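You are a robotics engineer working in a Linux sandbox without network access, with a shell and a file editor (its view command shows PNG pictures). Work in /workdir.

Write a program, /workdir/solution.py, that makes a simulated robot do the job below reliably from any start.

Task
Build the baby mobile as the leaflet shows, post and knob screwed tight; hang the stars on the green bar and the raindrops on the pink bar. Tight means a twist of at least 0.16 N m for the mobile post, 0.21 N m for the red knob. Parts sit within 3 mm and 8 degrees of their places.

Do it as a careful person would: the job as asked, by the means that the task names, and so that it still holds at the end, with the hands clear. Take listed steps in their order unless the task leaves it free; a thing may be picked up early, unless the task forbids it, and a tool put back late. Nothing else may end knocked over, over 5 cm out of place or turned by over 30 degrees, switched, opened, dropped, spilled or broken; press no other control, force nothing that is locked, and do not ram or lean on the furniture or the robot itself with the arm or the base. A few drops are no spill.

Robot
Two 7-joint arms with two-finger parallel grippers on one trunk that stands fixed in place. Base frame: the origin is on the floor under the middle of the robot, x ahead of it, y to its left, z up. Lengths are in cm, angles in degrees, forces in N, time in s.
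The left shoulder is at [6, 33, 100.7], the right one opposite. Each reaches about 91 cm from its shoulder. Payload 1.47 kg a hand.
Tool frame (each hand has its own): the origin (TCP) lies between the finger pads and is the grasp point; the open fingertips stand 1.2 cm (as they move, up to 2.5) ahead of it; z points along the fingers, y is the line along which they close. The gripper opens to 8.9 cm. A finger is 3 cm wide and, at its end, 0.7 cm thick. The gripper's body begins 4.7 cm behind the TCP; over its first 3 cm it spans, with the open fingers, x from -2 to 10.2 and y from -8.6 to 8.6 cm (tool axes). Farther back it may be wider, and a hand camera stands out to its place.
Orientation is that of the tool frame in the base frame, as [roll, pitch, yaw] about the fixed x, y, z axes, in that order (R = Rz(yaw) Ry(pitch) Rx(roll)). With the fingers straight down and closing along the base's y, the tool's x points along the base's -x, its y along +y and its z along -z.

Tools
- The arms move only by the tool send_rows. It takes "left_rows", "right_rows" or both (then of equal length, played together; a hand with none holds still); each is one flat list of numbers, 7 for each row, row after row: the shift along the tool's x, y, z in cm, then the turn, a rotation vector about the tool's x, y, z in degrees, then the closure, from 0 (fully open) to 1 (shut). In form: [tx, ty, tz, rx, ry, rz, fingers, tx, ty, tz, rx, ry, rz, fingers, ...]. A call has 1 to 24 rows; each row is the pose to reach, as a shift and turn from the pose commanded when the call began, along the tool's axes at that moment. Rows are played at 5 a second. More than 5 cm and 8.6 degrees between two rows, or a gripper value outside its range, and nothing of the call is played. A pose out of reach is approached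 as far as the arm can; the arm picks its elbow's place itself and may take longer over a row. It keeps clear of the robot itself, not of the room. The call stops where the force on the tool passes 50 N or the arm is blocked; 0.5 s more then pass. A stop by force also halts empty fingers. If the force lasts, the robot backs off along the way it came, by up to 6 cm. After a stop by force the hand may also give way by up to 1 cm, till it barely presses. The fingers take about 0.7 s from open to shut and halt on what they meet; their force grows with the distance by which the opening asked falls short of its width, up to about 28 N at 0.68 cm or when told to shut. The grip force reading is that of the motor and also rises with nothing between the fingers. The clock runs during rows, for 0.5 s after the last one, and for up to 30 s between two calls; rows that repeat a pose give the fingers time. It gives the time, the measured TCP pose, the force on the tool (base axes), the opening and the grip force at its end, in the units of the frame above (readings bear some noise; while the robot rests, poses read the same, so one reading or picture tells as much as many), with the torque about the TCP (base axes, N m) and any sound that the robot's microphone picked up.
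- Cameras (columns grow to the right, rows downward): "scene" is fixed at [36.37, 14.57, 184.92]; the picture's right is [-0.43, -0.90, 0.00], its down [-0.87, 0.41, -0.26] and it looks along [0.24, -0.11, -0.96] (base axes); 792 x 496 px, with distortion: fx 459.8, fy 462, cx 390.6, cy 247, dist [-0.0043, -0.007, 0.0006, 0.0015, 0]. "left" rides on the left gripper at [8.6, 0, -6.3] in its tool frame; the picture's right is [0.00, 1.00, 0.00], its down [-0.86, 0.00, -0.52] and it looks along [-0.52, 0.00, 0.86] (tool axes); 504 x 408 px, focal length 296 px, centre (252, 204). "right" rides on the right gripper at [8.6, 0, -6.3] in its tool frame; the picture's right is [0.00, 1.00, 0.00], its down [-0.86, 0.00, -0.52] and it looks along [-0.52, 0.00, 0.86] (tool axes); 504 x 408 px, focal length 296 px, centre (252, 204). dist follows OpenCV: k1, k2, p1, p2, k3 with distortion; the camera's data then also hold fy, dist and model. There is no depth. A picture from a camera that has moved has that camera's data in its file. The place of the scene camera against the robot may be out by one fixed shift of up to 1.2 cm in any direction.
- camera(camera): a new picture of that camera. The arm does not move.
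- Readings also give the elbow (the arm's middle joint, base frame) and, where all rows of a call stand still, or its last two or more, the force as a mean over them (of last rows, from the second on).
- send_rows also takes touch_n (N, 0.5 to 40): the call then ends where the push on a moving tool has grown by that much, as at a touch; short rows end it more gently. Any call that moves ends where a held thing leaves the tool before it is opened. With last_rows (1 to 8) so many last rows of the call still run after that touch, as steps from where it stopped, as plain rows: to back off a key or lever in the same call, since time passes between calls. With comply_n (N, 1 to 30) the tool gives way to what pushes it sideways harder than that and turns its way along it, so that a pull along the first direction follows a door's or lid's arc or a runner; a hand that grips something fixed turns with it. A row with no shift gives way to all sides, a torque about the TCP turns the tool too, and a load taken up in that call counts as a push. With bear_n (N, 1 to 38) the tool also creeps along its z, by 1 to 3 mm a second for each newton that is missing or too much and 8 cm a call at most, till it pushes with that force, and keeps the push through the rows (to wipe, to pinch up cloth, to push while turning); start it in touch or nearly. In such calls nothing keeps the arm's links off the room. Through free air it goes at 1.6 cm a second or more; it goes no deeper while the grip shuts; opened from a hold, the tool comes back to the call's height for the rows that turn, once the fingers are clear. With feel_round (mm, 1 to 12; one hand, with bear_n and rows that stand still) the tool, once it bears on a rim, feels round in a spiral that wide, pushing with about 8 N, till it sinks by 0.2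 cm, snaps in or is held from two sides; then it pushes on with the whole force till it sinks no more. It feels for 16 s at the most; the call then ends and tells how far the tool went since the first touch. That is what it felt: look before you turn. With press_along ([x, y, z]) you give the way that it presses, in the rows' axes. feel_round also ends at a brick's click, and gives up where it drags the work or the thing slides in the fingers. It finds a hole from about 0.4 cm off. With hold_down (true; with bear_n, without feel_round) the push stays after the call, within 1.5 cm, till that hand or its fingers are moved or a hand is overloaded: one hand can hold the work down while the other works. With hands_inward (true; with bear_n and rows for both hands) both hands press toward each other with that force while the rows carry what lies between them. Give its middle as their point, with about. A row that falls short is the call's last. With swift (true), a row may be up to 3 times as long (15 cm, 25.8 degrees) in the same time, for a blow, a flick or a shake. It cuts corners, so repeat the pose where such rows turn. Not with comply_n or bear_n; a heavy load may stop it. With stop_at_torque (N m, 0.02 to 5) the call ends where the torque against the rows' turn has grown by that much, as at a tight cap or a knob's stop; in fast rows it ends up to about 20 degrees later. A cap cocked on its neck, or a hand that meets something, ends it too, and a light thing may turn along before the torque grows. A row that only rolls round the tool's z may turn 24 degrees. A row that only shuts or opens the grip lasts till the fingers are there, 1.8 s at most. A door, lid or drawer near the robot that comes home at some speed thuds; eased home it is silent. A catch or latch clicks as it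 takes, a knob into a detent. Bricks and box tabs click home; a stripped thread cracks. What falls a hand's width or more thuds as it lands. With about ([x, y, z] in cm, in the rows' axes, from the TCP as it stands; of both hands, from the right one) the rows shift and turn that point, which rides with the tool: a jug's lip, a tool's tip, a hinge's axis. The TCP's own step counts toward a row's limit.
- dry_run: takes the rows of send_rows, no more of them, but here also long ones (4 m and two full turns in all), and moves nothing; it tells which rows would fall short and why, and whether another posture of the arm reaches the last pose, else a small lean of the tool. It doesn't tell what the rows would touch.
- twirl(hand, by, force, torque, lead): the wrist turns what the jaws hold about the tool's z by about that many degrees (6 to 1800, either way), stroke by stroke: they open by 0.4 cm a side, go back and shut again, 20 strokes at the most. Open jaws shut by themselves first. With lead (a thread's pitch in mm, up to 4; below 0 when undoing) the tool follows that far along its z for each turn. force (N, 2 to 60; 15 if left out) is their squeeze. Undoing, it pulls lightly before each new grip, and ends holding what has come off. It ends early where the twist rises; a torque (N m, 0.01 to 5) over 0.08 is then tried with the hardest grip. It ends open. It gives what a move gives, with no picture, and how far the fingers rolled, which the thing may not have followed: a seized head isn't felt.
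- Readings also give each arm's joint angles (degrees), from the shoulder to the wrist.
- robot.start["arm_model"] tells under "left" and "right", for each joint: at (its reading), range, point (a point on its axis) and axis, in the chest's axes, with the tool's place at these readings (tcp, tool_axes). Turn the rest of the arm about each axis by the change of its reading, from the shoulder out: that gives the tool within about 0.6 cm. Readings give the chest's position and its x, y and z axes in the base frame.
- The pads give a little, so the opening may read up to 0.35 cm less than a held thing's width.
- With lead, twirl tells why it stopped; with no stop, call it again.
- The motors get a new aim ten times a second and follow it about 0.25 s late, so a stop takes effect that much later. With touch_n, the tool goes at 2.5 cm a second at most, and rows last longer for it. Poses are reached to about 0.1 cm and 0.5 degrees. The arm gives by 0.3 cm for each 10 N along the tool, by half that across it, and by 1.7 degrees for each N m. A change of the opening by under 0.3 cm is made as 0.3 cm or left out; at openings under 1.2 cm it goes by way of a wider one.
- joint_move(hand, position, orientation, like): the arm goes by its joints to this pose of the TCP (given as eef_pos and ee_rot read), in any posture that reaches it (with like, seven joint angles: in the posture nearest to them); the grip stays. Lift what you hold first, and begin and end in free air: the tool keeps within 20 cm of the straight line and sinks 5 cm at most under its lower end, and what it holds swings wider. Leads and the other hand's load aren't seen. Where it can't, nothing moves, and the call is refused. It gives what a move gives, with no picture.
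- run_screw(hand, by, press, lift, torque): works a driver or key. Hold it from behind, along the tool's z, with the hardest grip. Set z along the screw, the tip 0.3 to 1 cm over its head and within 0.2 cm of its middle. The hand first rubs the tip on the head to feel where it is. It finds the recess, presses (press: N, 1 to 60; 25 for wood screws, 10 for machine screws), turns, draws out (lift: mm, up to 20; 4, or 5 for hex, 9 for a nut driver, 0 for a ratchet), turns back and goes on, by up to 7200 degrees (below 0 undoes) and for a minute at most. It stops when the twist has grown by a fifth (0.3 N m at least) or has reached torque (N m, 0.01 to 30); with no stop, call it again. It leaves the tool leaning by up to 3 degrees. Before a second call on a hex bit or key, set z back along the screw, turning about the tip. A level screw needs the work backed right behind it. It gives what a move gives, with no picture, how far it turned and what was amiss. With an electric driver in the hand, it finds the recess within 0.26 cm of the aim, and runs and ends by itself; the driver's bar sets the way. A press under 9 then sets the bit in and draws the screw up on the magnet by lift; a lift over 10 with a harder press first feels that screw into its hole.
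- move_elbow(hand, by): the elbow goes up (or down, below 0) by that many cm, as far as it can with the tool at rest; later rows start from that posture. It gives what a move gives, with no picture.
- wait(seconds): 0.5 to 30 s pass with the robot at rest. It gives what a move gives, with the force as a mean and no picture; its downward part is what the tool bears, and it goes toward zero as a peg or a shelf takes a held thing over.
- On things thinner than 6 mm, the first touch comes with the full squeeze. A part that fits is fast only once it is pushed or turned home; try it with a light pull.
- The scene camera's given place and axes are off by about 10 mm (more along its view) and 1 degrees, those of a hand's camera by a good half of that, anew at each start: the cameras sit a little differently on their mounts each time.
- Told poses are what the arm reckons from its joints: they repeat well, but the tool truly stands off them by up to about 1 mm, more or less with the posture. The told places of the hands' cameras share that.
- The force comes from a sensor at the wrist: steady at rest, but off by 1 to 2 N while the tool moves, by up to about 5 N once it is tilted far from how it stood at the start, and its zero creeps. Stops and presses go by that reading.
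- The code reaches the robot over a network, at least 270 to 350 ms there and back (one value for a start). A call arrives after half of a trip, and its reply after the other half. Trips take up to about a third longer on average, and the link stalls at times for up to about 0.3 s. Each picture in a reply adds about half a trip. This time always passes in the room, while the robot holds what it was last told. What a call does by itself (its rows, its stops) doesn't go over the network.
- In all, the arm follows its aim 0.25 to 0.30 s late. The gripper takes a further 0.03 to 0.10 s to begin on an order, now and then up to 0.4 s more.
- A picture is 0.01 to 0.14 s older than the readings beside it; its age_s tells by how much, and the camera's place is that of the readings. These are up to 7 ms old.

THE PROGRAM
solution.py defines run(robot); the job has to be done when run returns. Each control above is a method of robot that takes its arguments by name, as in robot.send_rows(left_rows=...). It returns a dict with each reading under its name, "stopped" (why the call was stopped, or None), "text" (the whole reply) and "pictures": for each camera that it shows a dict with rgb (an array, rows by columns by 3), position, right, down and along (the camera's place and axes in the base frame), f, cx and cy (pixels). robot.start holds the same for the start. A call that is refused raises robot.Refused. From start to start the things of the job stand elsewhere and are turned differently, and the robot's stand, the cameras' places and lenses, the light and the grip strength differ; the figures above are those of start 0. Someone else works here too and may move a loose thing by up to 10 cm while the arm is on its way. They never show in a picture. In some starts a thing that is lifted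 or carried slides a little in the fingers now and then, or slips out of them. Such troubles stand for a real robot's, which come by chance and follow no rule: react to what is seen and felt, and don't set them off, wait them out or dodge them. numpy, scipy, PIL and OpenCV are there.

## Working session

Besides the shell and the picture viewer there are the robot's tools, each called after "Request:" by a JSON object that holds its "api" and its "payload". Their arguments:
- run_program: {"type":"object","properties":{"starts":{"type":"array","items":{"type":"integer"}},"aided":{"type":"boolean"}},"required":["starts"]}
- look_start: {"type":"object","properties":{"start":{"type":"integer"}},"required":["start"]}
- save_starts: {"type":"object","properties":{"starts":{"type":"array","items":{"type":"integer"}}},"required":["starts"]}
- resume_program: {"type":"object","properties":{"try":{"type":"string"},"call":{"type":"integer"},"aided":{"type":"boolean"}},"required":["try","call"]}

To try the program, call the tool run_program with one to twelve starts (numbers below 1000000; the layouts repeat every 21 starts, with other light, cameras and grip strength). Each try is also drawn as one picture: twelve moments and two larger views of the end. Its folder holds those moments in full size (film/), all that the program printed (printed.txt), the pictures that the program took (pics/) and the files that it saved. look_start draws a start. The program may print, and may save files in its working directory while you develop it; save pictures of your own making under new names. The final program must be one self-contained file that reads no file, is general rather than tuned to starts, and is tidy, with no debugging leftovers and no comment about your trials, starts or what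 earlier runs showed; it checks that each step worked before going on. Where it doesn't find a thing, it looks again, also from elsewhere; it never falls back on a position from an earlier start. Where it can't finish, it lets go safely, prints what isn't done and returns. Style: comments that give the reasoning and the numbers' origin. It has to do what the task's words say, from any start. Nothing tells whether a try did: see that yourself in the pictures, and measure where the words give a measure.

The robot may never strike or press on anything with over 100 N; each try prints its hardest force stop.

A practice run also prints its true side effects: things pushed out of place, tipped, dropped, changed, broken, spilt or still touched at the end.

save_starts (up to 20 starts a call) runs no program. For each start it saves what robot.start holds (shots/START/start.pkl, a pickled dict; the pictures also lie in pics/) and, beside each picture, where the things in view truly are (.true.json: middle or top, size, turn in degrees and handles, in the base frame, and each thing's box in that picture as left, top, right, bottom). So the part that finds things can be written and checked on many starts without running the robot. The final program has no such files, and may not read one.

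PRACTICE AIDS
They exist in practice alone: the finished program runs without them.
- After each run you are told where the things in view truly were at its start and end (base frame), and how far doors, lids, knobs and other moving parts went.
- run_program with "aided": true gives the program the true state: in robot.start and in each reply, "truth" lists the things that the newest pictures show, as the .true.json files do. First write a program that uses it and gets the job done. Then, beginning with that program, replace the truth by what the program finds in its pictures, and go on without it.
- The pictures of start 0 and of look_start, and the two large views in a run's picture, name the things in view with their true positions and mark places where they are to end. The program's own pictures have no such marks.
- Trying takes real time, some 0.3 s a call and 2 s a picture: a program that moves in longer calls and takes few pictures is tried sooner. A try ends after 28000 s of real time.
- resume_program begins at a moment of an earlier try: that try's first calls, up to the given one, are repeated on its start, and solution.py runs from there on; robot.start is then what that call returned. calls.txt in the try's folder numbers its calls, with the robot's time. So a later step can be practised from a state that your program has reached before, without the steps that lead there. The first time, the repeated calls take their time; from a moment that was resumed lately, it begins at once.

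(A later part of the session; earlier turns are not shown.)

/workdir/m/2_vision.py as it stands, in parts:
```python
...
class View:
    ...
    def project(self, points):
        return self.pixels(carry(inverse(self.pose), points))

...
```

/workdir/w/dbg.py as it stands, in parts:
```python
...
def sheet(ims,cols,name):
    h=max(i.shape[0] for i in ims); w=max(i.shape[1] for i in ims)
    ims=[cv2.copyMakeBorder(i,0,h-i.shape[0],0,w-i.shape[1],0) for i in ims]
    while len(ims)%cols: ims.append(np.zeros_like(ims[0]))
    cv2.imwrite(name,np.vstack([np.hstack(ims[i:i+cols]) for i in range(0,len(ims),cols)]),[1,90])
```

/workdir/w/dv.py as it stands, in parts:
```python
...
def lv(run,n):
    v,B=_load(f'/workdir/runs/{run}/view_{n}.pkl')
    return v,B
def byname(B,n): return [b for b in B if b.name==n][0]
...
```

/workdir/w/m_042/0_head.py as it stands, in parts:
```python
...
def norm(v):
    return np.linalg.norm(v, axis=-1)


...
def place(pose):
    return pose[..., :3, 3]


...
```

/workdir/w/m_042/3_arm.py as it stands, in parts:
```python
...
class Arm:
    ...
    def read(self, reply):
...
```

```bash
cd /workdir; sed -n 1,270p m/6_job.py
```

```text
# ---------------------------------------------------------------- building the mobile

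# Each part's height over its seat when its hole first meets the stud below it.
MEETS = {POST: 1.3, DRUM: 5.8, GREEN: 2.8, PINK: 2.0, KNOB: 1.2}
PITCH = 0.125  # of both threads, as for M8
STIFF = 0.09   # a twist that tells of the seat; a running thread takes about 0.03 N m
ATTEMPTS = 15


def top_hold(shape):
    """The TCP's height on the axis of a screw, and the screw's width there."""
    holds = on_axis(holds_of(shape)).dearer(0)
    return holds.poses[0, 2, 3], holds.widths[0]


class Job(Handling):
    """The leaflet's steps. Each can be begun again from whatever a failed attempt has left."""

    def add_to_mobile(self, part, seat, colour=None):
        self.mobile.shape = self.mobile.shape.plus(part.shape, seat, colour)
        self.bodies.remove(part)

    def remove_from_mobile(self, part):
        hung, self.hung = self.hung, {}
        self.mobile.shape = Shape('wood', [p for p in self.mobile.shape.pieces if p.colour != 'mask'])
        self.bodies += hung
        part.pose, part.sure = self.mobile.pose @ hung.pop(part), False
        for other, seat in hung.items():
            self.book(other, seat)

    def place_foot(self):
        """Slides the foot by its stud to where the builder can work upright over the mobile."""
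        foot, shoulder = self.mobile, self.builder.chain.shoulder
        sites = grid(100, 1) + TABLE * Z
        # Only if the table stands far off may the foot's rim overhang its edge, by 1.5 cm at most.
        sites = sites[self.off_table(sites) < -6]
        excess = (np.maximum(level_distance(sites, shoulder) - NEAR, 0)
                  + 0.9 * np.maximum(self.off_table(sites) + 7.5, 0))
        sites = sites[excess < excess.min() + 0.3]
        for _ in range(12):
            if not foot.sure:
                self.find(foot)
            here = place(foot.pose)
            if level_distance(here, shoulder) < max(NEAR + 2, level_distance(sites, shoulder).max() + 1):
                return
            lanes, parts = np.linspace(here + 0 * sites, sites, 15)[..., :2], self.others(foot)
            gaps = np.array([cKDTree(carry(b.pose, b.shape.skin)[:, :2]).query(lanes)[0] for b in parts]) - 7.55
            # A part that lies close by the foot now is no hindrance if the foot leaves it behind.
            blocks = gaps.min(1) < np.minimum(0.8, gaps[:, 0] - 0.1)
            best = (level_distance(sites, here) / 5 + 4 * blocks.sum(0)
                    + (ramp(gaps[:, -1], 6, 0) * ~blocks).sum(0)).argmin()
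            lane = shift(np.linspace(0 * here, sites[best] - here, 5)) @ foot.pose
            if blocks[:, best].any():
                self.clear_away(parts[blocks[:, best].argmax()], [foot.at(pose) for pose in lane], lane[-1])
            else:
                self.slide_foot(lane)
        raise Trouble('the foot stays out of reach')

    def make_room(self):
        """Moves the parts that the growing mobile would shut off."""
        for part in self.others(self.leaflet, self.mobile, self.post):
            for arms in [[self.user(part)]] + 4 * [self.arms]:  # if need be, it is handed on later
                room = Room(self.others(part) + [Body('mobile', ENVELOPE, self.mobile.pose)])
                if self.handy(part, arms, room):
                    break
                self.clear_away(part, [], self.mobile.pose)

    def slide_foot(self, lane):
        foot, room, options = self.mobile, Room(self.others(self.mobile)), []
        for arm in self.arms:
            holds = holds_of(FOOT)
            for pose in lane[::2]:
                holds = usable(arm, room, pose, 0 * Z, holds)
            options.append((arm, holds))
        if not cheapest(options):
            raise Trouble('no hand reaches the stud of the foot')
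        arm, holds = cheapest(options)
        self.take(arm, foot, holds)
        way = (place(lane[-1]) - place(arm.pose @ foot.pose)) * (X + Y)
        if norm(way - place(lane[-1]) + place(lane[0])) < 1:  # else it was moved, and the lane is void
            arm.feel(shift(way) @ arm.pose, 0.5, 12)
        self.sight(foot, [self.release(arm)])

    def sight_mobile(self, views):
        """Measures the mobile; it is sought round its place if it is not there."""
        mobile, hiding = self.mobile, self.hiding(self.mobile)
        result, = fit([mobile], [STANDING], views, hiding)
        if result.support < CLOSE:
            self.believe(mobile, self.sought(mobile, views[-1:], hiding, mobile.middle))
            raise Trouble('the mobile is not where it was')
        # A lean of the fit comes from the camera's error; the top, which is nearest, is what counts.
        top = mobile.shape.corners[:, 2].max() * Z
        mobile.pose = frame(Z, result.body.pose[:3, 0], carry(result.body.pose, top[None])[0] - top)

    def bring(self, arm, goal):
        """Takes the held part to its way in, and measures both it and the mobile from there.

        The part hides its own place, so the hand looks from a little to each side. The post, wood
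        like the foot, only stands out against the table.
        """
        self.mobile.pose[2, 3] = TABLE
        entry = self.mobile.pose[:3, :3] @ goal.entry
        station = shift(entry) @ self.mobile.pose @ goal.seat @ inverse(arm.held.pose)
        side = unit(np.cross(entry, place(station @ arm.camera.told) - place(station @ arm.held.pose)))
        room, views = Room(self.others()), []
        for sign in (1, -1):
            peeks = shift(np.outer((11, 8) * (arm.held is self.post) + (3.5, 2, 0), sign * side)) @ station
            free = (arm.strain(peeks) < 6) & (arm.clearance(room, peeks, arm.chain.solve(peeks)[0]) > 1)
            self.go(arm, peeks[free.argmax() if free.any() else -1])
            views.append(arm.look())
        if not self.check_grip(arm, views[-1]):
            raise Trouble(f'the {arm.held.name} sits oddly in the fingers')
        self.sight_mobile(views)

    def over_seat(self, part, seat, height, offset=(0, 0, 0)):
        """The tool pose that holds the part at that height over its seat, off by (x, y, twist)."""
        x, y, twist = offset
        return shift((x, y, height)) @ self.mobile.pose @ seat @ turn(twist * Z) @ inverse(part.pose)

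    def height_over(self, part, seat):
        pose = part.holder.pose @ part.pose if part.holder else part.pose
        return pose[2, 3] - (self.mobile.pose @ seat)[2, 3]

    def lower(self, arm, part, seat, home=0.3):
        """Lowers the part over the stud or the post till it rests less than home over its seat.

        The mobile tips at about 2 N sideways, so a part that misses the stud is lifted and tried
        again beside that spot. Once round the stud, it is rubbed into its 0.5 mm of play.
        """
        self.mobile.pose[2, 3] = TABLE
        meets, offset = MEETS[part.shape], np.zeros(3)
        arm.settle(self.over_seat(part, seat, meets + 0.8))
        idle, height, tries, rubs = arm.force, meets, 0, 0
        while tries < 36 and rubs < 10:
            if height > meets - 0.25:
                # A sunflower's seeds cover a disc evenly; a thread is caught from 0.8 mm off.
                offset = 0.07 * tries ** 0.5 * toward(137.5 * tries)
                if tries:
                    arm.settle(self.over_seat(part, seat, meets + 0.3, offset))
                caught = arm.feel(self.over_seat(part, seat, meets - 0.4, offset), 0.07, 2.5)
                tries += 1
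            else:
                self.rub(arm, part, seat, offset, rubs)
                offset = offset + 0.05 * (arm.force - idle) * (X + Y)  # the post pushes it to the middle
                caught, rubs = False, rubs + 1
            if not caught and not arm.feel(self.over_seat(part, seat, -0.6, offset), 0.12, 2.5):
                arm.line(self.over_seat(part, seat, meets, offset), 1.5)
                raise Trouble(f'the {part.name} met nothing')
            height = self.height_over(part, seat)
            if height > meets + 0.15:  # it has slid down between the pads
                part.pose = shift((meets - height) * arm.pose[2, :3]) @ part.pose
            # Below the last edge, a part is only held askew and settles once it is let go.
            if height < home or rubs > 2 and height < 0.5:
                return
        arm.line(self.over_seat(part, seat, meets + 1, offset), 0.5)
        part.sure = False  # it may be held the wrong way round, so it is to be put down and taken anew
        raise Trouble(f'the {part.name} catches on the post')

    def rub(self, arm, part, seat, offset, number):
        """Spirals out and in again with a little twist, under a push that no bar swings from."""
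        height, reach = self.height_over(part, seat), (0.3, 0.2, 0.4)[number % 3]
        spiral = [reach * np.sin(k * np.pi / 24) ** 0.7 * toward(35 * k + 100 * number)
                  + 1.5 * np.sin(k * np.pi / 4) * Z for k in range(1, 24)] + [0 * Z]
        arm.send([self.over_seat(part, seat, height, offset + each) for each in spiral],
                 bear_n=2.5, press_along=(-arm.pose[2, :3]).tolist())
        arm.line(shift(0.12 * Z) @ arm.pose)

    def misfit(self, part, seat, views, slack):
        """The part's pose in its seat's frame as the views show it, or None if it is not there.

        Mobile and part are fitted in the same views, so the camera's error drops out.
        """
        mobile, others = self.mobile, self.others(self.mobile, part)
        whole = Body('mobile', mobile.shape.plus(part.shape, seat, 'mask'), mobile.pose)
        pose = fit([whole], [STANDING], views, others)[0].body.pose
        result, = fit([part.at(pose @ seat)], [slack], views, others + [mobile.at(pose)])
        return inverse(pose @ seat) @ result.body.pose if result.support > CLOSE else None

    def on_seat(self, part, seat, views):
        """The post centres a part, so only its height and its lean can be wrong."""
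        error = self.misfit(part, seat, views, (0.03, 0.03, 1, 3, 3, 3))
        return error is not None and abs(error[2, 3]) < 0.4 and angle_between(error[:3, 2], Z) < 4

    def on_post(self, part, height):
        """Whether a loose part is round the mobile's axis, at most that high over its seat."""
        return (not part.holder and level_distance(place(part.pose), place(self.mobile.pose)) < 0.6
                and abs(self.height_over(part, PLACES[part.shape][0])) < height)

    def locate_both(self, part):
        for body in (self.mobile, part):
            if not body.sure and not body.holder:
                self.find(body)

    def stack(self, part):
        """Puts the drum or a bar over the post."""
        self.locate_both(part)
        seat, entry = PLACES[part.shape][0], (MEETS[part.shape] + 1.5) * Z
        if self.on_post(part, 0.4) and (part is self.drum or part.pose[2, 2] > 0):
            views = self.inspect(part.middle)  # it has fallen into its place
        else:
            if part is not self.drum and part.pose[2, 2] * (-1 if part.holder else 1) < -0.4:
                self.turn_over(part)
            spins = turns(Z, (0, 180) if part is self.pink else range(0, 360, 30))
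            goals = [Goal(seat @ spin, entry, (part is self.green) * self.crowding(spin)) for spin in spins]
            arm, goal = self.fetch(part, Errand([self.builder], goals))
            self.bring(arm, goal)
            self.lower(arm, part, goal.seat)
            views = [self.release(arm)]
        if part is self.green:  # from now on the green bar gives the mobile its heading
            self.mobile.pose = frame(Z, part.pose[:3, 0], place(self.mobile.pose))
        if not self.on_seat(part, seat, views):
            part.sure = False
            raise Trouble(f'the {part.name} is not on its seat')
        self.add_to_mobile(part, seat)

    def crowding(self, spin):
        """A price for pegs that would stand out over the parts that are stacked next."""
        pegs = carry(self.mobile.pose @ spin, 13.8 * np.array([X, Y, -X, -Y]))
        return sum(3 * ramp(level_distance(pegs, body.middle).min(), 12, 4)
                   for body in (self.pink, self.knob) if body.pose is not None)

    # ------------------------------------------------------------ the two screws

    def screw(self, part, torque):
        self.locate_both(part)
        if not (self.on_post(part, MEETS[part.shape] - 0.35) and part.pose[2, 2] > 0.99):
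            self.start_thread(part)
        self.tighten(part, torque)
        self.add_to_mobile(part, PLACES[part.shape][0])

    def start_thread(self, part):
        """Sets the post or the knob on its stud and turns it till the thread has taken it."""
        seat, meets = PLACES[part.shape][0], MEETS[part.shape]
        goals = [Goal(seat @ spin, (meets + 1.5) * Z, 0) for spin in SPINS[::3]]
        arm, goal = self.fetch(part, Errand([self.builder], goals, on_axis))
        # The part is round, so the wrist may begin far back and have a long stroke before it.
        roll = -arm.outward * arm.chain.solve(self.over_seat(part, goal.seat, 0)[None])[0][0, 6]
        goal = goal._replace(seat=goal.seat @ turn((roll + 100) * Z))
        self.bring(arm, goal)
        self.lower(arm, part, goal.seat, meets - 0.4)
        stroke = [swing(arm.pose, place(self.mobile.pose), -angle * Z) for angle in range(8, 161, 8)]
        arm.send(stroke, bear_n=5, press_along=(-arm.pose[2, :3]).tolist())
        if not -0.2 < self.height_over(part, seat) < meets - 0.35:
            raise Trouble(f'the thread did not take the {part.name}')
        arm.unload()
        arm.let_go(2.5)

    def hover(self, point, width):
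        """Opens the builder's fingers over a point; views from opposite sides cancel each other's error."""
        arm = self.builder
        arm.fingers(width + SPARE)
        self.go(arm, arm.upright(point + 3.5 * Z, 40))
        views = [arm.look()]
        arm.roll_to(arm.pose @ turn(-180 * Z), -180)
        return views + [arm.look()]

    def tighten(self, part, torque):
        """Turns a screw, stroke by stroke, till the wrist has felt more than that twist."""
        arm, seat = self.builder, PLACES[part.shape][0]
        over, width = top_hold(part.shape)
        views = self.hover(place(part.pose) + over * Z, width)
        if not self.believe(part, fit([part], [UPRIGHT], views, self.hiding(part))[0]):
            part.sure = self.mobile.sure = False
            raise Trouble(f'the {part.name} is not where it was')
        self.mobile.pose[:2, 3] = carry(part.pose, over * Z[None])[0, :2]
        height, rolled, twists = max(self.height_over(part, seat), 0), 0, []
        for _ in range(16):
            start = arm.upright(place(self.mobile.pose @ seat) + (over + height) * Z, -140)
```

```bash
cd /workdir; sed -n 271,520p m/6_job.py; cat m/9_dev.py
```

```text
            if rolled:
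                arm.roll_to(start, -rolled)
            else:
                arm.approach(start)
            # A push keeps the foot from turning, but uses up some of the pads' hold; if the twist
            # falls short, more push and less are tried by turns.
            rolled, twist = self.stroke(part, (5, 8, 3)[len(twists) % 3], torque + 0.07)
            height = max(height - PITCH * rolled / 360, 0)
            twists += [twist] if twist > STIFF else []
            # The reading is good to 0.02 N m. A weak grip may not give all of the margin aimed at.
            if max(twists, default=0) > torque + (0.07 if len(twists) < 3 else 0.03):
                break
        else:
            raise Trouble(f'the {part.name} does not get tight')
        arm.let_go(BACK)
        views = self.hover(place(self.mobile.pose @ seat) + over * Z, width)
        if part is self.knob:  # the bars may have turned along
            self.believe(self.mobile, self.turned(self.mobile.pose, views, self.others(self.mobile)))
        if not self.on_seat(part, seat, views):
            raise Trouble(f'the {part.name} is tight but not on its seat')

    def stroke(self, part, push, enough):
        """Grips a screw, turns it and lets go; returns the angle and the highest twist read.

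        The pads slip at about 0.3 N m and would then roll the mobile sideways. So the hand turns
        fast only while the thread runs freely; else by steps of 4 degrees, each adding 0.06 N m.
        """
        arm, width = self.builder, top_hold(part.shape)[1]
        idle, weight, top = arm.torque[2], arm.force[2], arm.pose[2, 3]
        rolled, twists, steps = 0, [0], 4
        held = arm.grip(width)
        while held and rolled < (290 if steps else 230) and max(twists) < enough:
            before = arm.pose
            if steps:
                stopped = arm.send(before @ turns(Z, (2, 4)), bear_n=push)
                twists.append(arm.torque[2] - idle)
            else:
                stopped = arm.send(before @ turns(Z, (15, 30, 45, 60)), bear_n=push, stop_at_torque=STIFF)
            steps = 4 if stopped or arm.torque[2] - idle > STIFF else max(steps - 1, 0)
            rolled += rotation_vector(inverse(before) @ arm.pose)[2]
            held = arm.gap > width - 0.5
            # Slipping pads also sink, and must not come to rub on the bar under the knob.
            if np.greater(twists, STIFF).sum() > 8 or top - arm.pose[2, 3] > 0.45:
                break
        if not held:
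            part.sure = self.mobile.sure = False
            raise Trouble(f'the {part.name} is not between the fingers')
        # The arm has given 0.03 cm for each newton, and would lurch if let go under that load.
        arm.send([arm.pose @ shift(-0.03 * (arm.force[2] - weight) * Z)])
        arm.fingers(width + SPARE)
        return rolled, max(twists)

    # ------------------------------------------------------------ the ornaments

    def turn_mobile(self, angle):
        """Turns the whole mobile clockwise, so that neither thread comes loose.

        It goes in portions, since after half a turn the two ends of a bar could not be told apart.
        """
        for _ in range(6):
            if angle < 10:
                return
            before = self.mobile.pose
            self.turn_by_knob(angle / np.ceil(angle / 151))
            angle += rotation_vector(inverse(before) @ self.mobile.pose)[2]
        raise Trouble('the mobile does not turn')

    def turn_by_knob(self, angle):
        arm, (over, width) = self.builder, top_hold(KNOB)
        top = PLACES[KNOB][0] @ shift(over * Z)
        self.sight_mobile(self.hover(place(self.mobile.pose @ top), width))
        start = arm.upright(place(self.mobile.pose @ top), -angle / 2)
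        arm.roll_to(shift(3.5 * Z) @ start, 140 - angle / 2)
        arm.approach(start)
        if not arm.grip(width):
            self.mobile.sure = False
            raise Trouble('the fingers did not get the knob')
        # The foot would drag with as much twist as the pads hold, so it is lifted just clear.
        arm.line(shift(0.6 * Z) @ start, 0.15)
        # It starts and stops gently, so that the ornaments do not swing.
        ease = (1 - np.cos(np.linspace(0, np.pi, 25)[1:])) / 2
        arm.send(arm.pose @ turns(Z, angle * ease))
        arm.feel(start @ turn(angle * Z) @ shift(0.1 * Z), 0.1, 5)
        arm.let_go(BACK)
        # The pads may have slipped, so it has turned by anything up to that angle.
        views = [arm.look()]
        self.believe(self.mobile, self.turned(self.mobile.pose @ turn(-angle / 2 * Z), views,
                                              self.others(self.mobile)))
        self.sight_mobile(views)

    def pegs(self, shape, angle=0):
        """The goals for an ornament, priced for the mobile turned by that angle.

        The ring goes over a free peg's end bead, centred on the peg.
        """
        pose = self.mobile.pose @ turn(-angle * Z)
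        return [Goal(shift(PLAY * Z) @ seat, 4.5 * seat[:3, 2],
                     0.5 * self.hazard(place(pose @ seat @ shift(4.5 * Z))))
                for seat in self.free_seats(shape)]

    def choose_ornament(self, loose):
        """The one to hang next, and by how much to turn the mobile for it; None if no turn helps."""
        options = []
        for angle, part in itertools.product(range(0, 271, 30), loose):
            mobile = self.mobile.at(self.mobile.pose @ turn(-angle * Z))
            errand = Errand(self.arms, self.pegs(part.shape, angle))
            plan = self.plan(part, errand, Room(self.others(part, self.mobile) + [mobile]), mobile.pose)
            if plan:
                options.append((plan[2].prices[0] + 2.5 * (angle > 0) + angle / 200, part, angle))
        return min(options, key=lambda option: option[0], default=(0, loose[0], None))[1:]

    def prepare(self, loose):
        """Turns the mobile, and if need be moves an ornament, so that one can be hung; returns it."""
        for _ in range(6):
            part, angle = self.choose_ornament(loose)
            if angle == 0 or angle and not part.holder:
                self.turn_mobile(angle)
                return part
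            if part.holder:
                self.move_aside(part, Errand([part.holder]))
                continue
            if not self.handy(part, self.arms, Room(self.others(part))):
                # Midway between two bars, a hand has the most room to get at it.
                self.turn_mobile((45 - heading(carry(inverse(self.mobile.pose), part.middle[None])[0])) % 90)
            self.clear_away(part, [], self.mobile.pose)
        raise Trouble(f'there is no way to hang the {part.name}')

    def hang(self, shape):
        """Hangs one more ornament of this kind on its bar."""
        loose = [body for body in self.bodies if body.shape is shape]
        loose = [body for body in loose if body.holder] or loose
        for part in loose:
            self.locate_both(part)
        for part, goal in itertools.product(loose, self.pegs(shape)):
            seat = shift(-PLAY * Z) @ goal.seat
            if not part.holder and norm(place(part.pose) - place(self.mobile.pose @ seat)) < 1:
                if self.hangs(part, seat, self.inspect(part.middle)):  # it has fallen into its place
                    return self.book(part, seat)
        part = self.prepare(loose)
        arm, goal = self.fetch(part, Errand(self.arms, self.pegs(shape)))
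        self.bring(arm, goal)
        seat, home = shift(-PLAY * Z) @ goal.seat, self.over_seat(part, goal.seat, 0)
        outside = shift(self.mobile.pose[:3, :3] @ goal.entry) @ home
        arm.settle(outside)
        if arm.feel(home, 0.2, 2):
            arm.line(outside, 1)
            raise Trouble(f'the {part.name} met the end of its peg')
        self.sight_mobile([arm.look()])
        arm.settle(self.over_seat(part, seat, 0.1))
        # The view along the peg is a poor judge of depth, so a doubt is settled from above.
        if not (self.hangs(part, seat, [self.release(arm)]) or self.hangs(part, seat, self.inspect(part.middle))):
            part.sure = False
            raise Trouble(f'the {part.name} does not hang in its place')
        self.book(part, seat)

    def hangs(self, part, seat, views):
        """Whether it hangs near the middle of the free peg; gravity sees to the rest."""
        error = self.misfit(part, seat, views, (0.5, 0.5, 0.3, 8, 8, 8))
        return error is not None and norm(error[:2, 3]) < 0.5 and abs(error[2, 3]) < 0.3

    def book(self, part, seat):
        # It may swing, so it is no guide to the mobile's pose; it only hides and hinders.
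        self.hung[part] = seat
        self.add_to_mobile(part, seat, 'mask')

    def review(self):
        """Checks with the hands clear that nothing has been knocked off its peg meanwhile."""
        for arm in self.arms:
            self.park(arm)
        view = self.scene()
        for part, seat in list(self.hung.items()):
            pose = self.mobile.pose @ seat
            if view.sample(tint(part.shape.colour, view.rgb), carry(pose, part.shape.skin)).mean() > 0.3:
                continue
            self.remove_from_mobile(part)
            if self.hangs(part, seat, self.inspect(place(pose))):
                self.book(part, seat)
        while len(self.hung) < 4:
            self.hang(next(body.shape for body in self.bodies if body.shape in (STAR, RAINDROP)))
        for arm in self.arms:
            self.park(arm)

    # ------------------------------------------------------------ when an attempt fails

    def attempt(self, step, *arguments):
        """Tries a step till it works; False if it never does."""
        # A bad picture can leave a fit or a choice with nothing to work on, which numpy refuses.
        setbacks = Trouble, self.robot.Refused, ValueError, IndexError
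        for number in range(ATTEMPTS):
            if number % 3 == 2:  # what keeps failing may rest on a wrong belief
                for body in self.others():
                    body.sure = False
            try:
                step(*arguments)
                return True
            except setbacks as setback:
                print(f'Trying again: {setback}.')
            for arm in self.arms:
                with contextlib.suppress(*setbacks):
                    self.withdraw(arm)
        return False

    def withdraw(self, arm):
        """Gets a hand away from whatever it was at."""
        if arm.held is self.mobile:
            arm.unload()
        if arm.pose[2, 3] > TABLE + 33 or arm.parked:  # well over the finished mobile
            return
        if not arm.held and arm.closure == 1:
            arm.fingers(arm.gap + SPARE)
        ways = [straight(arm.pose, shift(BACK * way) @ arm.pose, 1.0) for way in (Z, -arm.pose[:3, 2])]
        room = Room(self.others())
        best = max(ways[:1] if arm.held else ways, key=lambda poses: arm.leeway(room, poses).mean())
        arm.feel(best[-1], 0.5, 6)

    def give_up(self):
        """Puts down what is held and takes the hands away."""
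        def clear():
            for arm in self.arms:
                if arm.held:
                    self.move_aside(arm.held, Errand([arm]))
            for arm in self.arms:
                self.park(arm)

        self.attempt(clear)


def run(robot):
    job = Job(robot)
    steps = [('looking round', job.survey), ('finding the parts', job.find_rest),
             ('placing the foot', job.place_foot), ('making room', job.make_room),
             ('screwing the post tight', job.screw, job.post, 0.16),
             ('stacking the drum', job.stack, job.drum),
             ('stacking the green bar', job.stack, job.green),
             ('stacking the pink bar', job.stack, job.pink),
             ('screwing the knob tight', job.screw, job.knob, 0.21),
             ('hanging the first star', job.hang, STAR), ('hanging the second star', job.hang, STAR),
             ('hanging the first raindrop', job.hang, RAINDROP),
             ('hanging the second raindrop', job.hang, RAINDROP), ('the last check', job.review)]
    for number, (name, *step) in enumerate(steps):
        if not job.attempt(*step):
            job.give_up()
            print('Not done:', ', '.join(name for name, *_ in steps[number:]) + '.')
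            return
        print(f'Done: {name}.')


# ================================================================ DEVELOPMENT HOOKS
import pickle as _pk, os as _os, time as _time, traceback as _tb, json as _json, inspect as _insp
np.set_printoptions(precision=2, suppress=True, linewidth=200)
_S = dict(n=0, t=0.0, truth={}, job=None, depth=0)
_CFG = _json.load(open('/workdir/w/cfg.json'))
import builtins as _bi
def print(*a, **k):
    with open('log.txt', 'a') as f: _bi.print(*a, file=f)
def _log(*a): print(f"[{_S['n']} {_S['t']:.0f}s]", *a)
class _Robot:
    def __init__(s, r):
        s._r, s.start, s.Refused = r, r.start, r.Refused; s._note(r.start)
    def _note(s, rep):
        _S['t'] = rep.get('t', _S['t']) or _S['t']; _S['last'] = rep
        if rep.get('truth'): _S['truth'] = rep['truth']
    def __getattr__(s, name):
        f = getattr(s._r, name)
        def g(**k):
            _S['n'] += 1
            try: rep = f(**k)
            except s.Refused as e:
                _log('REFUSED', name, str(e)[:200]); raise
            s._note(rep)
            snd = [l for l in rep.get('text', '').split('\n') if 'sound' in l.lower() or 'heard' in l.lower()]
            if snd: _log('   SOUND', snd)
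            odd = [l for l in rep.get('text', '').split('\n') if l and not l.startswith(('t:', 'left_', 'right_', 'chest', 'left joints', 'right joints', 'stopped', 'truth', 'heard')) and name not in ('camera', 'move_elbow')]
            if odd: _log('   TEXT', name, str(odd)[:400])
            return rep
        return g
def _p(pose):
    r = Rotation.from_matrix(pose[:3, :3]).as_euler('xyz', degrees=True)
    return f"{place(pose)} {np.round(r, 1)}"
def _truth(body):
    key = {'foot': 'foot', 'green bar': 'green', 'pink bar': 'pink'}.get(body.name, body.name)
    T = [t for t in (_S['truth'] or []) if key in t['name']]
    if not T or body.pose is None: return ''
    pose = body.holder.pose @ body.pose if body.holder else body.pose
    c = carry(pose, (FOOT if key == 'foot' else body.shape).centre[None])[0]
    t = min(T, key=lambda t: norm(np.array(t['centre']) - c))
    return f"err {c - np.array(t['centre'])} tyaw {t['yaw']} ttilt {t.get('tilt')}"
def _wrap(cls, name, before=None, after=None):
    f = getattr(cls, name)
    def g(self, *a, **k):
        if before: before(self, *a, **k)
        t0 = _time.process_time()
        r = f(self, *a, **k)
        if after: after(self, r, *a, **k)
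        if _time.process_time() - t0 > 8 and name in ('plan', 'route', 'sought', 'choose_ornament', 'check_grip'): _log('   slow', name, round(_time.process_time() - t0))
        return r
    setattr(cls, name, g)
def _nm(a): return ' '.join(x.name if isinstance(x, Body) else x.side if isinstance(x, Arm) else f'{x:.2f}' if isinstance(x, (int, float)) else '' for x in a)
def _bel(self, r, body, result, sure=True):
    if result is None: _log('  believe', body.name, 'None')
    elif sure or not r or _CFG.get('verbose'): _log('  believe', body.name, r, f'sup {result.support:.2f} n {result.good:.0f}', _p(result.body.pose), 'held' if body.holder else '', _truth(result.body))
_wrap(Bench, 'believe', after=_bel)
for _n in 'find take clear_away move_aside set_down turn_over push slide_foot bring lower start_thread tighten turn_by_knob withdraw give_up'.split():
    _wrap(Job, _n, before=lambda self, *a, _n=_n, **k: _log(_n, _nm(a)))
_wrap(Job, 'sight_mobile', after=lambda self, r, v: _log('  mobile', _p(self.mobile.pose), _truth(self.mobile)))
_wrap(Job, 'misfit', after=lambda self, r, part, seat, *a: _log('  misfit', part.name, None if r is None else _p(r), _truth(part.at(self.mobile.pose @ seat))))
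_wrap(Job, 'choose_ornament', after=lambda self, r, *a: _log('  choose', r[0].name, r[0].middle, r[1]))
_wrap(Job, 'fetch', after=lambda self, r, body, e: _log('  fetched', r[0].side, 'goal tool', _p(self.over_seat(body, r[1].seat, 0)), 'in hand', _p(body.pose)))
for _n in ('plan', 'sought'): _wrap(Job, _n)
_wrap(Job, 'check_grip', after=lambda self, r, arm, v: _log('  in hand', _p(arm.held.pose), 'first', _p(arm.first_seen), _truth(arm.held)))
cv2.setNumThreads(1)
_wrap(Arm, 'route', after=lambda self, r, goal, *a: r is None and _log('  no route', _p(goal)))
_wrap(Arm, 'grip', after=lambda self, r, w: _log('  grip', self.side, r, f'{self.gap:.2f}/{w}', _S['last'].get(self.side + '_finger_force'), _p(self.pose), 'F', self.force))
def _snd(self, r, poses, **o):
    if r or 'bear_n' in o:
        h = ''
        if self.held and self.held.shape in PLACES: h = f"h={_S['job'].height_over(self.held, PLACES[self.held.shape][0]):.2f}"
        _log('  send', {k: v for k, v in o.items() if k != 'press_along'}, (r or '')[:50], _p(self.pose), 'F', self.force, 'T', self.torque, h)
_wrap(Arm, 'send', after=_snd)
def _look(self, v):
    if _CFG.get('views'): _dump((v, [b.at(b.pose) for b in _S['job'].bodies if b.pose is not None]), f"view_{_S['n']}.pkl")
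_wrap(Arm, 'look', after=_look)
def _named():
    return {k: v for k, v in globals().items() if isinstance(v, (Shape, type)) and getattr(v, '__module__', None) in (Shape.__module__, None) or isinstance(v, Shape)}
class _P(_pk.Pickler):
    def persistent_id(s, o):
        if isinstance(o, _Robot): return 'ROBOT'
        if any(o is f for f in FINGERS): return 'F%d' % [o is f for f in FINGERS].index(True)
        return s.names.get(id(o))
def _dump(o, name):
    with open(name, 'wb') as f:
        p = _P(f); p.names = {id(v): k for k, v in _named().items()}; p.dump(o)
def _load(name, robot=None):
    class U(_pk.Unpickler):
        def persistent_load(s, k): return robot if k == 'ROBOT' else FINGERS[int(k[1])] if k in ('F0', 'F1') else globals()[k]
    return U(open(name, 'rb')).load()
_attempt = Job.attempt
def _att(self, step, *a):
    _S['job'] = self; _S['step'] = _S.get('step', -1) + 1
    if _S['step'] < _S.get('from', 0): return True
    if _S['step'] > _CFG.get('until', 99): raise SystemExit
    def logged(*a):
        _dump((self, _S['step']), f"state_{_S['n']}.pkl"); _log('=== STEP', _S['step'], step.__name__, _nm(a))
        try: return step(*a)
        except (ValueError, IndexError): _log('TROUBLE BUG', _tb.format_exc()); raise
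        except Trouble as e: _log('TROUBLE', e, '<', ' < '.join(f.name for f in _tb.extract_tb(e.__traceback__)[::-1] if f.name not in ('g', 'logged'))); raise
    return _attempt(self, logged, *a)
Job.attempt = _att
_run, _Job = run, Job
def run(robot):
    global Job
    robot = _Robot(robot)
    if _CFG.get('resume') and robot.start.get('t', 0) > 1:
        import glob as _g
        best = None
        for f in _CFG['resume']:
            job, step = _load(f, robot)
            d = sum(norm(place(a.pose) - robot.start[a.side + '_eef_pos']) for a in job.arms)
            if best is None or d < best[0]: best = d, job, step, f
        _, job, _S['from'], f = best
        _S['n'] = int(f.split('_')[-1][:-4]); print('resumed', f, best[0])
        for a, b in zip(job.arms, job.arms[::-1]): a.read(robot.start); a.chain.neighbour = b.chain.shoulder
        if _CFG.get('exp'):
            _S['job'] = job
            try: exec(open(_CFG['exp']).read(), dict(globals(), job=job, robot=robot))
            except Exception: print(_tb.format_exc())
            return
        class Job(_Job):
            def __new__(cls, r):
                globals()['Job'] = _Job
                return job
    try: _run(robot)
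    except SystemExit: pass
    except Exception: print(_tb.format_exc()); _bi.print(_tb.format_exc()[-600:])
    _log('END cpu', round(_time.process_time()))
```

```bash
cd /workdir; cat w/t3.py; echo ------; cat w/t6.py; echo ------; cat w/t2.py; echo -----; cat w/dv.py; echo ----; cat w/ed.py; cat mk.sh; cat w/mock.py | head -150
```

```text
exec(open('/workdir/w/dv.py').read())
import re
rows=[]
for f in sorted(glob.glob('runs/0[234]*/log.txt')):
    run=f.split('/')[1]
    for l in open(f):
        m=re.match(r'\[(\d+) \d+s\]\s+believe knob True sup ([\d.]+) n (\d+) \[([^\]]*)\] \[([^\]]*)\] (held)?',l)
        if m and not m.group(6):
            p=np.array(m.group(4).split(),float); e=np.array(m.group(5).split(),float)
            if p[2]<80 and os.path.exists(f'runs/{run}/view_{m.group(1)}.pkl'): rows.append((run,int(m.group(1)),float(m.group(2)),p,e))
def dark(view,pose):
    ring = SPINS[::3, :3, 0]
    points = carry(pose, np.vstack([0.25 * ring, 0.85 * ring]) - 1.4 * Z)
    facing = np.sum(unit(place(pose) - place(view.pose)) * pose[:3, 2])
    red = view.sample(view.rgb[..., 0], points)
    return [1 - red[:8].min() / (np.percentile(red[8:],q) + 1e-3) for q in (50,25,12,0)], facing, view.sample(tint('red', view.rgb), points[8:]).mean()
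H,N=[],[]
for run,n,sup,p,e in rows:
    try: v,B=lv(run,n)
    except Exception: continue
    pose=shift(p); pose[:3,:3]=Rotation.from_euler('xyz',e,degrees=True).as_matrix()
    up=pose[2,2]>0.95
    d,fa,s=dark(v,pose@turn(180*X) if up else pose)
    if fa<0.3 or s<0.5: continue
    (H if d[0]>0.55 else N).append(d)
print('holes',np.sort(H,0)[:5]); print('none',np.sort(N,0)[-6:])
------
exec(open('/workdir/w/dv.py').read())
def test(run,ns,name,p,e):
    vs=[lv(run,n) for n in ns]; B=vs[-1][1]; views=[v for v,_ in vs]
    b=byname(B,name); others=[x for x in B if x is not b and not x.holder]
    pose=shift(p); pose[:3,:3]=Rotation.from_euler('xyz',e,degrees=True).as_matrix()
    f=way_up(refit(b.at(pose),views,others),pose,views,others)
    print(run,ns,f'{f.support:.2f} {f.worth:.1f} {f.rough*1000:.1f}',_p(f.body.pose),round(f.body.height,2))
test('042_start144',(406,409),'green bar',[53.76,23.8,75.48],[27.1,.1,96.7])
test('042_start144',(413,416),'green bar',[53.92,23.82,75.42],[27.1,.1,96.])
test('042_start144',(413,),'green bar',[53.92,23.82,75.42],[27.1,.1,96.])
test('042_start144',(413,),'green bar',[53.75,23.82,75.55],[-35.1,.1,96.7])
for n in (484,488,516,525): test('042_start141',(n,),'knob',[50.25,4.6,75.4],[0,0,0])
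for n in (484,488): test('042_start141',(n,),'knob',[50.25,4.6,75.4],[180,0,0])
import re
for run,ns in (('029_start101',(428,433,436,457,460)),('030_start101',(428,432,435,457))):
  for l in open(f'runs/{run}/log.txt'):
    m=re.match(r'\[(\d+) \d+s\]\s+believe knob True sup ([\d.]+) n (\d+) \[([^\]]*)\] \[([^\]]*)\] (held)?',l)
    if m and int(m.group(1)) in ns:
        print('  was',m.group(5)); test(run,(int(m.group(1)),),'knob',np.array(m.group(4).split(),float),[0,0,0])
------
exec(open('/workdir/w/dv.py').read())
ims=[]
for n,p,ax in ((533,[64.87,35.33,75.6],-Y),(530,[64.87,35.3,75.6],-Y),(835,[64.76,35.25,75.6],-Y),(596,[64.88,35.23,75.4],-Z)):
  for k in (0,180):
    v,B=lv('043_start152',n); b=byname(B,'knob'); others=[x for x in B if x is not b and not x.holder]
    pose=frame(ax,X,p)@turn(k*X)
    f,=fit([b.at(pose)],[(1, 1, 0.3, 0.7, 0.7, 15)],[v],others,(0.4,0.2))
    im=draw(v,[f.body],others,s=6,crop=True); im=cv2.resize(im,None,fx=380/im.shape[1],fy=380/im.shape[1])
    cv2.putText(im,f'{n} {k} {f.support:.2f} {f.rough*1e3:.1f}',(2,14),0,0.5,(255,255,255)); ims.append(im)
sheet(ims[::2]+ims[1::2],4,'w/o.jpg')
-----
import sys,glob,pickle,os,json,time
sys.path.insert(0,'/workdir')
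exec(''.join(open(f).read() for f in sorted(glob.glob('/workdir/m/[0-9]*.py'))))
exec(open('/workdir/w/dbg.py').read())
def lv(run,n):
    v,B=_load(f'/workdir/runs/{run}/view_{n}.pkl')
    return v,B
def byname(B,n): return [b for b in B if b.name==n][0]
def st(run,n=None):
    ns=sorted(int(f.split('_')[-1][:-4]) for f in glob.glob(f'/workdir/runs/{run}/state_*.pkl'))
    n=ns[-1] if n is None else max(k for k in ns if k<=n)
    job,step=_load(f'/workdir/runs/{run}/state_{n}.pkl'); _S['job']=job
    return job
import builtins; print=builtins.print
def _log(*a): pass
def pic(run,name):
    d=json.load(open(f'/workdir/runs/{run}/pics/{name}.json')); d['rgb']=cv2.imread(f'/workdir/runs/{run}/pics/{name}.png')[...,::-1].copy(); return d
----
def ed(f,*pairs):
    p='/workdir/m/'+f; s=open(p).read()
    for a,b in zip(pairs[::2],pairs[1::2]):
        assert s.count(a)==1,(s.count(a),a)
        s=s.replace(a,b)
    open(p,'w').write(s)
def between(f,a,b,new):
    p='/workdir/m/'+f; s=open(p).read()
    assert s.count(a)==1,(s.count(a),a)
    i=s.index(a); j=s.index(b,i) if b else len(s)
    open(p,'w').write(s[:i]+new+s[j:])
#!/bin/bash
# mk.sh [final]
cd /workdir
if [ "$1" = final ]; then cat m/[0-8]*.py > solution.py; else cat m/[0-9]*.py > solution.py; fi
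OMP_NUM_THREADS=1 python -c "import solution" && wc -l solution.py
# belief-only simulation of the planner: python w/mock.py seed...   (seed%21 = layout; seed>=21: perturbed + drops)
import sys,glob,pickle,os,json,time,types,traceback
exec(open('/workdir/w/lay.py').read())
LOG=[]
def log(*a): LOG.append(' '.join(map(str,a)))
def fit(bodies,slacks,views,others=(),reaches=(),camera=None): return [Fit(b.at(b.pose),100,0,0) for b in bodies]
_Arm=Arm
class Arm(_Arm):
    def rest(s): pass
    def look(s): return types.SimpleNamespace(camera=s.camera,tool=s.pose)
    def send(s,poses,**o):
        poses=np.array(poses); J=s.chain.follow(poses,s.joints); s.robot.rows+=len(poses)
        if J is None:
            j,st=s.chain.solve(poses[-1:])
            log('  !follow',s.side,np.round(place(poses[-1]),1),np.round(s.joints),st,[f.name for f in traceback.extract_stack()[-5:-1]])
            if st[0]==np.inf: return None
            J=j
        s.pose,s.joints=poses[-1],J[-1]
        if s.closure<1: s.gap=OPEN*(1-s.closure)
        job=s.robot.job
        if s.held and s.held is not job.mobile and len(poses)>8 and s.robot.drops and s.robot.rng.random()<0.04 and 'touch_n' not in o:
            s.robot.drops-=1; lost=s.unload(); s.gap=0
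            where=place(poses[s.robot.rng.integers(len(poses))]); scatter(job,lost,where,4,s.robot.rng,True); lost.sure=False
            log('  DROP',lost.name,np.round(lost.middle),lost.shape.rest_of(lost.pose)); raise Trouble('slipped')
    def feel(s,goal,step=0.2,force=3.0):
        if step==0.12 and s.held: s.send(straight(s.pose,shift(2.5*Z)@goal,1,2),touch_n=1); return True
        s.send(straight(s.pose,goal,1,2),touch_n=1); return False
    def grip(s,w): s.closure=1.0; s.gap=w; return True
    def park(s): s.pose=s.parking; s.joints=s.chain.solve(s.pose[None])[0][0]; s.parked=True
    def read(s,r):
        if r: _Arm.read(s,r)
        else: s.joints=s.chain.solve(s.pose[None])[0][0]
def scatter(job,b,where,r,rng,anyrest):
    room=Room(job.others(b))
    for k in range(3000):
        p=where*(X+Y)+TABLE*Z+rng.normal(size=3)*(X+Y)*(r*(1+k/100))
        rest=b.shape.rests[rng.integers(len(b.shape.rests)) if anyrest else b.shape.rest_of(b.pose)]
        if b.shape is POST: rest=POST.rests[1]
        if b.shape in (STAR,RAINDROP): rest=b.shape.rests[0]
        pose=shift(p)@turn(rng.uniform(0,360)*Z)@rest
        c=carry(pose,b.shape.centre[None])[0]
        inside=any(o.shape.distance(carry(inverse(o.pose),c[None]))[0]<0 for o in job.others(b))
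        if room.body_gap(pose[None],b.shape,False)[0]>0.4 and not inside and job.off_table(p)<(-8 if b.shape is FOOT else -2) and min(level_distance(p,a.chain.shoulder) for a in job.arms)<82 and carry(inverse(job.leaflet.pose),p[None])[0,1]<-2: b.pose=pose; return
class Robot:
    class Refused(Exception): pass
    def move_elbow(s,**k): return None
_Job=Job
class Job(_Job):
    def survey(s):
        r=s.robot; r.job=s
        for a in s.arms: a.park(); a.fingers(OPEN)
        P=pickle.load(open(f'/workdir/w/lay{r.seed%21}.pkl','rb'))
        for b in s.bodies:
            k=[n for n,p in P].index({'green bar':'green','pink bar':'pink','raindrop':'drop'}.get(b.name,b.name)); b.pose=P.pop(k)[1]; b.sure=True
        pic=r.start['pictures']['scene']; base=carry(s.leaflet.pose,np.array([(x,y,0) for x in(-19,19) for y in(2,17)]))
        s.table=table_sides(View(pic,Camera(pic)),np.vstack([base,*(b.middle for b in s.bodies[1:])]))
        if len(s.table)>200: s.table=np.array([[-1,0,51.],[1,0,-123],[0,1,-64],[0,-1,-66]])
        if r.seed>=21:
            for k in r.rng.choice(10,3,replace=False)+1: scatter(s,s.bodies[k],s.bodies[k].middle,5,r.rng,False)
        r.pics=[top(s.others(),str(r.seed),2.4)]
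    def refresh(s,*a): pass
    def scene(s): return None
    def sight(s,b,v): b.sure=True
    def sought(s,b,*a): return Fit(b.at(b.pose),100,0,0)
    def perched(s,*a): return []
    def turned(s,pose,*a): return Fit(s.mobile.at(pose),100,0,0)
    def lower(s,arm,part,seat,home=0.3): arm.line(s.over_seat(part,seat,0))
    def stroke(s,part,*a): s.builder.send(s.builder.pose@turns(Z,range(20,281,20))); return 280,1.0
    def review(s): pass
    def attempt(s,step,*a):
        def f(*a):
            t=time.process_time()
            try: step(*a)
            except Trouble as e: log('  TROUBLE',step.__name__,e,[f.name for f in traceback.extract_tb(e.__traceback__)][2:]); raise
            finally:
                if time.process_time()-t>25: log('  slow',step.__name__,round(time.process_time()-t))
        ok=_Job.attempt(s,f,*a)
        if step.__name__=='make_room' or not ok: s.robot.pics.append(top(s.others(),'' if ok else 'FAIL',2.4))
        return ok
    def set_down(s,arm,pose): b=arm.held; _Job.set_down(s,arm,pose); log('aside',b.name,arm.side[0],np.round(b.middle[:2]),b.shape.rest_of(pose))
    def turn_over(s,b): _Job.turn_over(s,b); log('over',np.round(b.middle[:2]),round(heading(b.pose[:3,0])))
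    def push(s,b,*a): log('push',b.name,np.round(b.middle[:2])); _Job.push(s,b,*a)
    def slide_foot(s,lane): _Job.slide_foot(s,lane); log('foot',np.round(s.mobile.middle[:2]))
    def turn_by_knob(s,a): log('turn',round(a)); p=s.mobile.pose; _Job.turn_by_knob(s,a); s.mobile.pose=p@turn(-a*Z)
    def give_up(s): log('FAILED')
import builtins
def print(*a,**k): pass
def go(seed):
    r=Robot(); r.seed=seed; r.start=pickle.load(open(f'/workdir/shots/{seed%21}/start.pkl','rb')); r.rows=0; r.rng=np.random.default_rng(seed); r.drops=2*(seed>=21)
    LOG.clear(); t=time.process_time()
    try: run(r)
    except Exception: log(traceback.format_exc())
    builtins.print(f'#{seed}',f'cpu {time.process_time()-t:.0f} rows {r.rows}:','; '.join(LOG).replace('. ',' ').replace('.]',']'),flush=True)
    sheet(r.pics,3,f'/workdir/w/mock{seed}.jpg')
    return r
if __name__=='__main__' and 'mock' in sys.argv[0]:
    for s in sys.argv[1:]: go(int(s))
```

```bash
cd /workdir; grep -n "believe knob" runs/043_start152/log.txt | cut -c1-170 | head -50; cat > w/t7.py <<'E'
exec(open('/workdir/w/dv.py').read())
ims=[]
for n,p,ax in ((527,[64.87,35.33,75.6],-Y),(533,[64.87,35.33,75.6],-Y),(530,[64.87,35.3,75.6],-Y),(835,[64.76,35.25,75.6],-Y),(596,[64.88,35.23,75.4],-Z),(671,[64.88,35.23,75.4],-Z),(572,[64.87,35.33,75.6],-Y),(828,[64.87,35.33,75.6],-Y)):
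    v,B=lv('043_start152',n); b=byname(B,'knob')
    c=v.project(np.array([p]))[0]; r=int(2.6*v.matrix[0,0]/norm(place(v.pose)-p))
    x,y=c.astype(int); im=np.clip(v.rgb[max(y-r,0):y+r,max(x-r,0):x+r]*120,0,255).astype(np.uint8)
    im=cv2.resize(im,(380,380),interpolation=cv2.INTER_CUBIC)
    cv2.putText(im,f'{n}',(2,14),0,0.5,(255,255,255)); ims.append(im)
sheet(ims,4,'w/o.jpg')
E
OMP_NUM_THREADS=1 python w/t7.py; grep -n "def draw" -A22 w/dbg.py; grep -n "def sheet" -A10 w/dbg.py
```

```text
12:[51 104s]   believe knob None
24:[91 220s]   believe knob True sup 0.94 n 92 [74.3  22.57 75.49] [ 4.6  8.3 -1.2]  
193:[423 824s]   believe knob True sup 0.90 n 49 [74.36 22.54 75.39] [0.  0.  0.5]  
194:[426 828s]   believe knob True sup 0.95 n 103 [74.34 22.58 75.37] [0.  0.1 1.3]  
197:[439 848s]   believe knob True sup 0.89 n 44 [-0.18 -0.02  1.94] [-173.5  -11.1  -30.6] held 
200:[445 859s]   believe knob True sup 0.92 n 58 [65.08 29.94 75.38] [-0.   0.   1.1]  
202:[448 865s]   believe knob True sup 0.91 n 52 [65.06 29.97 75.39] [-0.   0.   0.1]  
203:[451 869s]   believe knob True sup 0.96 n 113 [65.03 29.99 75.37] [-0.   0.  -2.6]  
205:[462 885s]   believe knob True sup 0.86 n 45 [-0.11 -0.02  2.1 ] [-180.    -0.7    0. ] held 
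216:[474 912s]   believe knob True sup 0.93 n 116 [65.06 11.   75.67] [-180.    45.9   47.6]  
220:[479 937s]   believe knob True sup 0.93 n 67 [65.07 11.09 75.65] [-180.    46.    43.6]  
221:[482 941s]   believe knob True sup 0.84 n 126 [65.07 11.14 75.69] [-180.    46.    41.5]  
224:[495 960s]   believe knob True sup 0.90 n 73 [ 0.63 -0.02  2.53] [ 10.2 -18.1 -31.7] held 
227:[501 971s]   believe knob True sup 0.92 n 71 [65.13 29.92 75.43] [ 180.     0.  -176.9]  
230:[505 989s]   believe knob True sup 0.93 n 69 [65.04 29.58 75.4 ] [-180.   -0. -180.]  
231:[508 993s]   believe knob True sup 0.96 n 157 [65.01 29.57 75.45] [-179.9   -0.1  177.5]  
234:[521 1014s]   believe knob True sup 0.77 n 53 [-0.03 -0.01  2.37] [ -27.1  -14.5 -116.5] held 
237:[527 1026s]   believe knob True sup 0.93 n 64 [64.87 35.3  75.57] [-130.6   90.   -40.8]  
240:[530 1033s]   believe knob True sup 0.92 n 54 [64.89 35.32 75.59] [-29.4  90.   61.7]  
241:[533 1038s]   believe knob True sup 0.96 n 121 [64.87 35.33 75.57] [-114.    90.   -23.3]  
244:[545 1058s]   believe knob True sup 0.66 n 40 [-0.1  -0.03  2.59] [179.8 -25.5 180. ] held 
247:[551 1070s]   believe knob True sup 0.85 n 74 [64.91 35.24 75.4 ] [ 179.9   -0.  -177.8]  
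250:[554 1088s]   believe knob True sup 0.90 n 77 [64.91 34.59 75.45] [-179.9   -0.  -179.4]  
253:[566 1108s]   believe knob True sup 0.79 n 52 [ 0.04 -0.03  2.27] [ -28.3  -15.1 -116.2] held 
256:[572 1120s]   believe knob True sup 0.90 n 66 [64.99 35.37 75.57] [-176.8   90.   -86.7]  
259:[575 1126s]   believe knob True sup 0.92 n 56 [64.98 35.38 75.58] [ 24.3  90.  114.2]  
260:[578 1131s]   believe knob True sup 0.96 n 120 [65.   35.33 75.55] [-116.    90.   -25.5]  
263:[590 1150s]   believe knob True sup 0.66 n 38 [-0.02 -0.01  2.53] [180.  -26.1 180. ] held 
266:[596 1161s]   believe knob True sup 0.92 n 62 [64.88 35.23 75.6 ] [180.   46.  118.8]  
269:[600 1174s]   believe knob True sup 0.93 n 70 [64.83 35.31 75.39] [179.9  -0.  177.9]  
278:[621 1226s]   believe knob True sup 0.95 n 128 [64.9  35.17 75.5 ] [-179.9   -0.   179.6]  
282:[624 1243s]   believe knob True sup 0.93 n 66 [64.92 34.94 75.4 ] [-180.    0. -179.]  
283:[627 1247s]   believe knob True sup 0.93 n 143 [64.93 34.96 75.46] [-179.9    0.  -178.7]  
286:[641 1270s]   believe knob True sup 0.71 n 50 [-0.3  -0.04  2.77] [-27.6   0.  -90.1] held 
289:[647 1282s]   believe knob True sup 0.91 n 65 [65.1  35.39 75.56] [-119.8   90.   -28.9]  
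292:[650 1289s]   believe knob True sup 0.92 n 55 [65.11 35.41 75.58] [ 5.6 90.  96.2]  
293:[653 1293s]   believe knob True sup 0.95 n 122 [65.1  35.38 75.55] [-112.    90.   -20.5]  
296:[665 1312s]   believe knob True sup 0.69 n 44 [-0.5  -0.02  3.14] [180.  -26.6 180. ] held 
299:[671 1323s]   believe knob True sup 0.83 n 58 [64.75 35.58 75.46] [0. 0. 3.]  
301:[675 1330s]   believe knob True sup 0.94 n 72 [65.01 35.   75.39] [-180.    -0.1 -179. ]  
310:[679 1349s]   believe knob True sup 0.93 n 82 [64.88 34.69 75.43] [-179.9   -0.  -179.1]  
313:[692 1370s]   believe knob True sup 0.83 n 53 [ 0.11 -0.02  2.21] [ -30.4  -16.3 -115.5] held 
316:[698 1382s]   believe knob True sup 0.92 n 64 [65.32 35.36 75.58] [-82.5  90.    9.2]  
319:[702 1390s]   believe knob True sup 0.91 n 53 [65.28 35.41 75.59] [  97.7   90.  -173.6]  
320:[705 1394s]   believe knob True sup 0.96 n 119 [65.29 35.38 75.56] [ 168.8   90.  -101.2]  
323:[717 1414s]   believe knob True sup 0.66 n 46 [-1.07 -0.02  3.9 ] [-179.9  -34.6 -179.9] held 
326:[723 1426s]   believe knob True sup 0.63 n 42 [65.39 34.69 75.46] [-0.  -0.   3.1]  
328:[726 1434s]   believe knob True sup 0.93 n 71 [65.69 33.97 75.39] [-179.9   -0.1 -179.6]  
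337:[730 1453s]   believe knob True sup 0.93 n 68 [65.76 33.79 75.4 ] [-180.     0.  -178.3]  
338:[733 1456s]   believe knob True sup 0.93 n 151 [65.77 33.77 75.47] [-179.9   -0.   176.9]  
16:def draw(view,bodies,others=(),s=2,search=True,crop=False):
17-    im=cv2.resize(np.clip(view.rgb*128,0,255).astype(np.uint8)[:,:,::-1],None,fx=s,fy=s,interpolation=cv2.INTER_CUBIC).copy()
18-    allp=[]
19-    for b in bodies:
20-        o=Outline(view,b,[x for x in (*bodies,*others) if x is not b])
21-        if not len(o.edges): continue
22-        l,px,n=o.projected(); l,n,off,m=o.search(0.15); sc=view.matrix[0,0]/l[:,2]; allp.append(px)
23-        ag=m*ramp(np.abs(off)-0.04*sc,2,1)
24-        for p,a in zip(px,ag): cv2.circle(im,tuple(int(round(v*8)) for v in (p+.5)*s-.5),8,(255,255,0) if a>.5 else (255,0,255),-1,shift=3)
25-    if crop and allp:
26-        P=np.vstack(allp)*s; a=np.maximum(P.min(0)-25,0).astype(int); b=(P.max(0)+25).astype(int); im=im[a[1]:b[1],a[0]:b[0]]
27-    return im
28-def sheet(ims,cols,name):
29-    h=max(i.shape[0] for i in ims); w=max(i.shape[1] for i in ims)
30-    ims=[cv2.copyMakeBorder(i,0,h-i.shape[0],0,w-i.shape[1],0) for i in ims]
31-    while len(ims)%cols: ims.append(np.zeros_like(ims[0]))
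32-    cv2.imwrite(name,np.vstack([np.hstack(ims[i:i+cols]) for i in range(0,len(ims),cols)]),[1,90])
28:def sheet(ims,cols,name):
29-    h=max(i.shape[0] for i in ims); w=max(i.shape[1] for i in ims)
30-    ims=[cv2.copyMakeBorder(i,0,h-i.shape[0],0,w-i.shape[1],0) for i in ims]
31-    while len(ims)%cols: ims.append(np.zeros_like(ims[0]))
32-    cv2.imwrite(name,np.vstack([np.hstack(ims[i:i+cols]) for i in range(0,len(ims),cols)]),[1,90])
```

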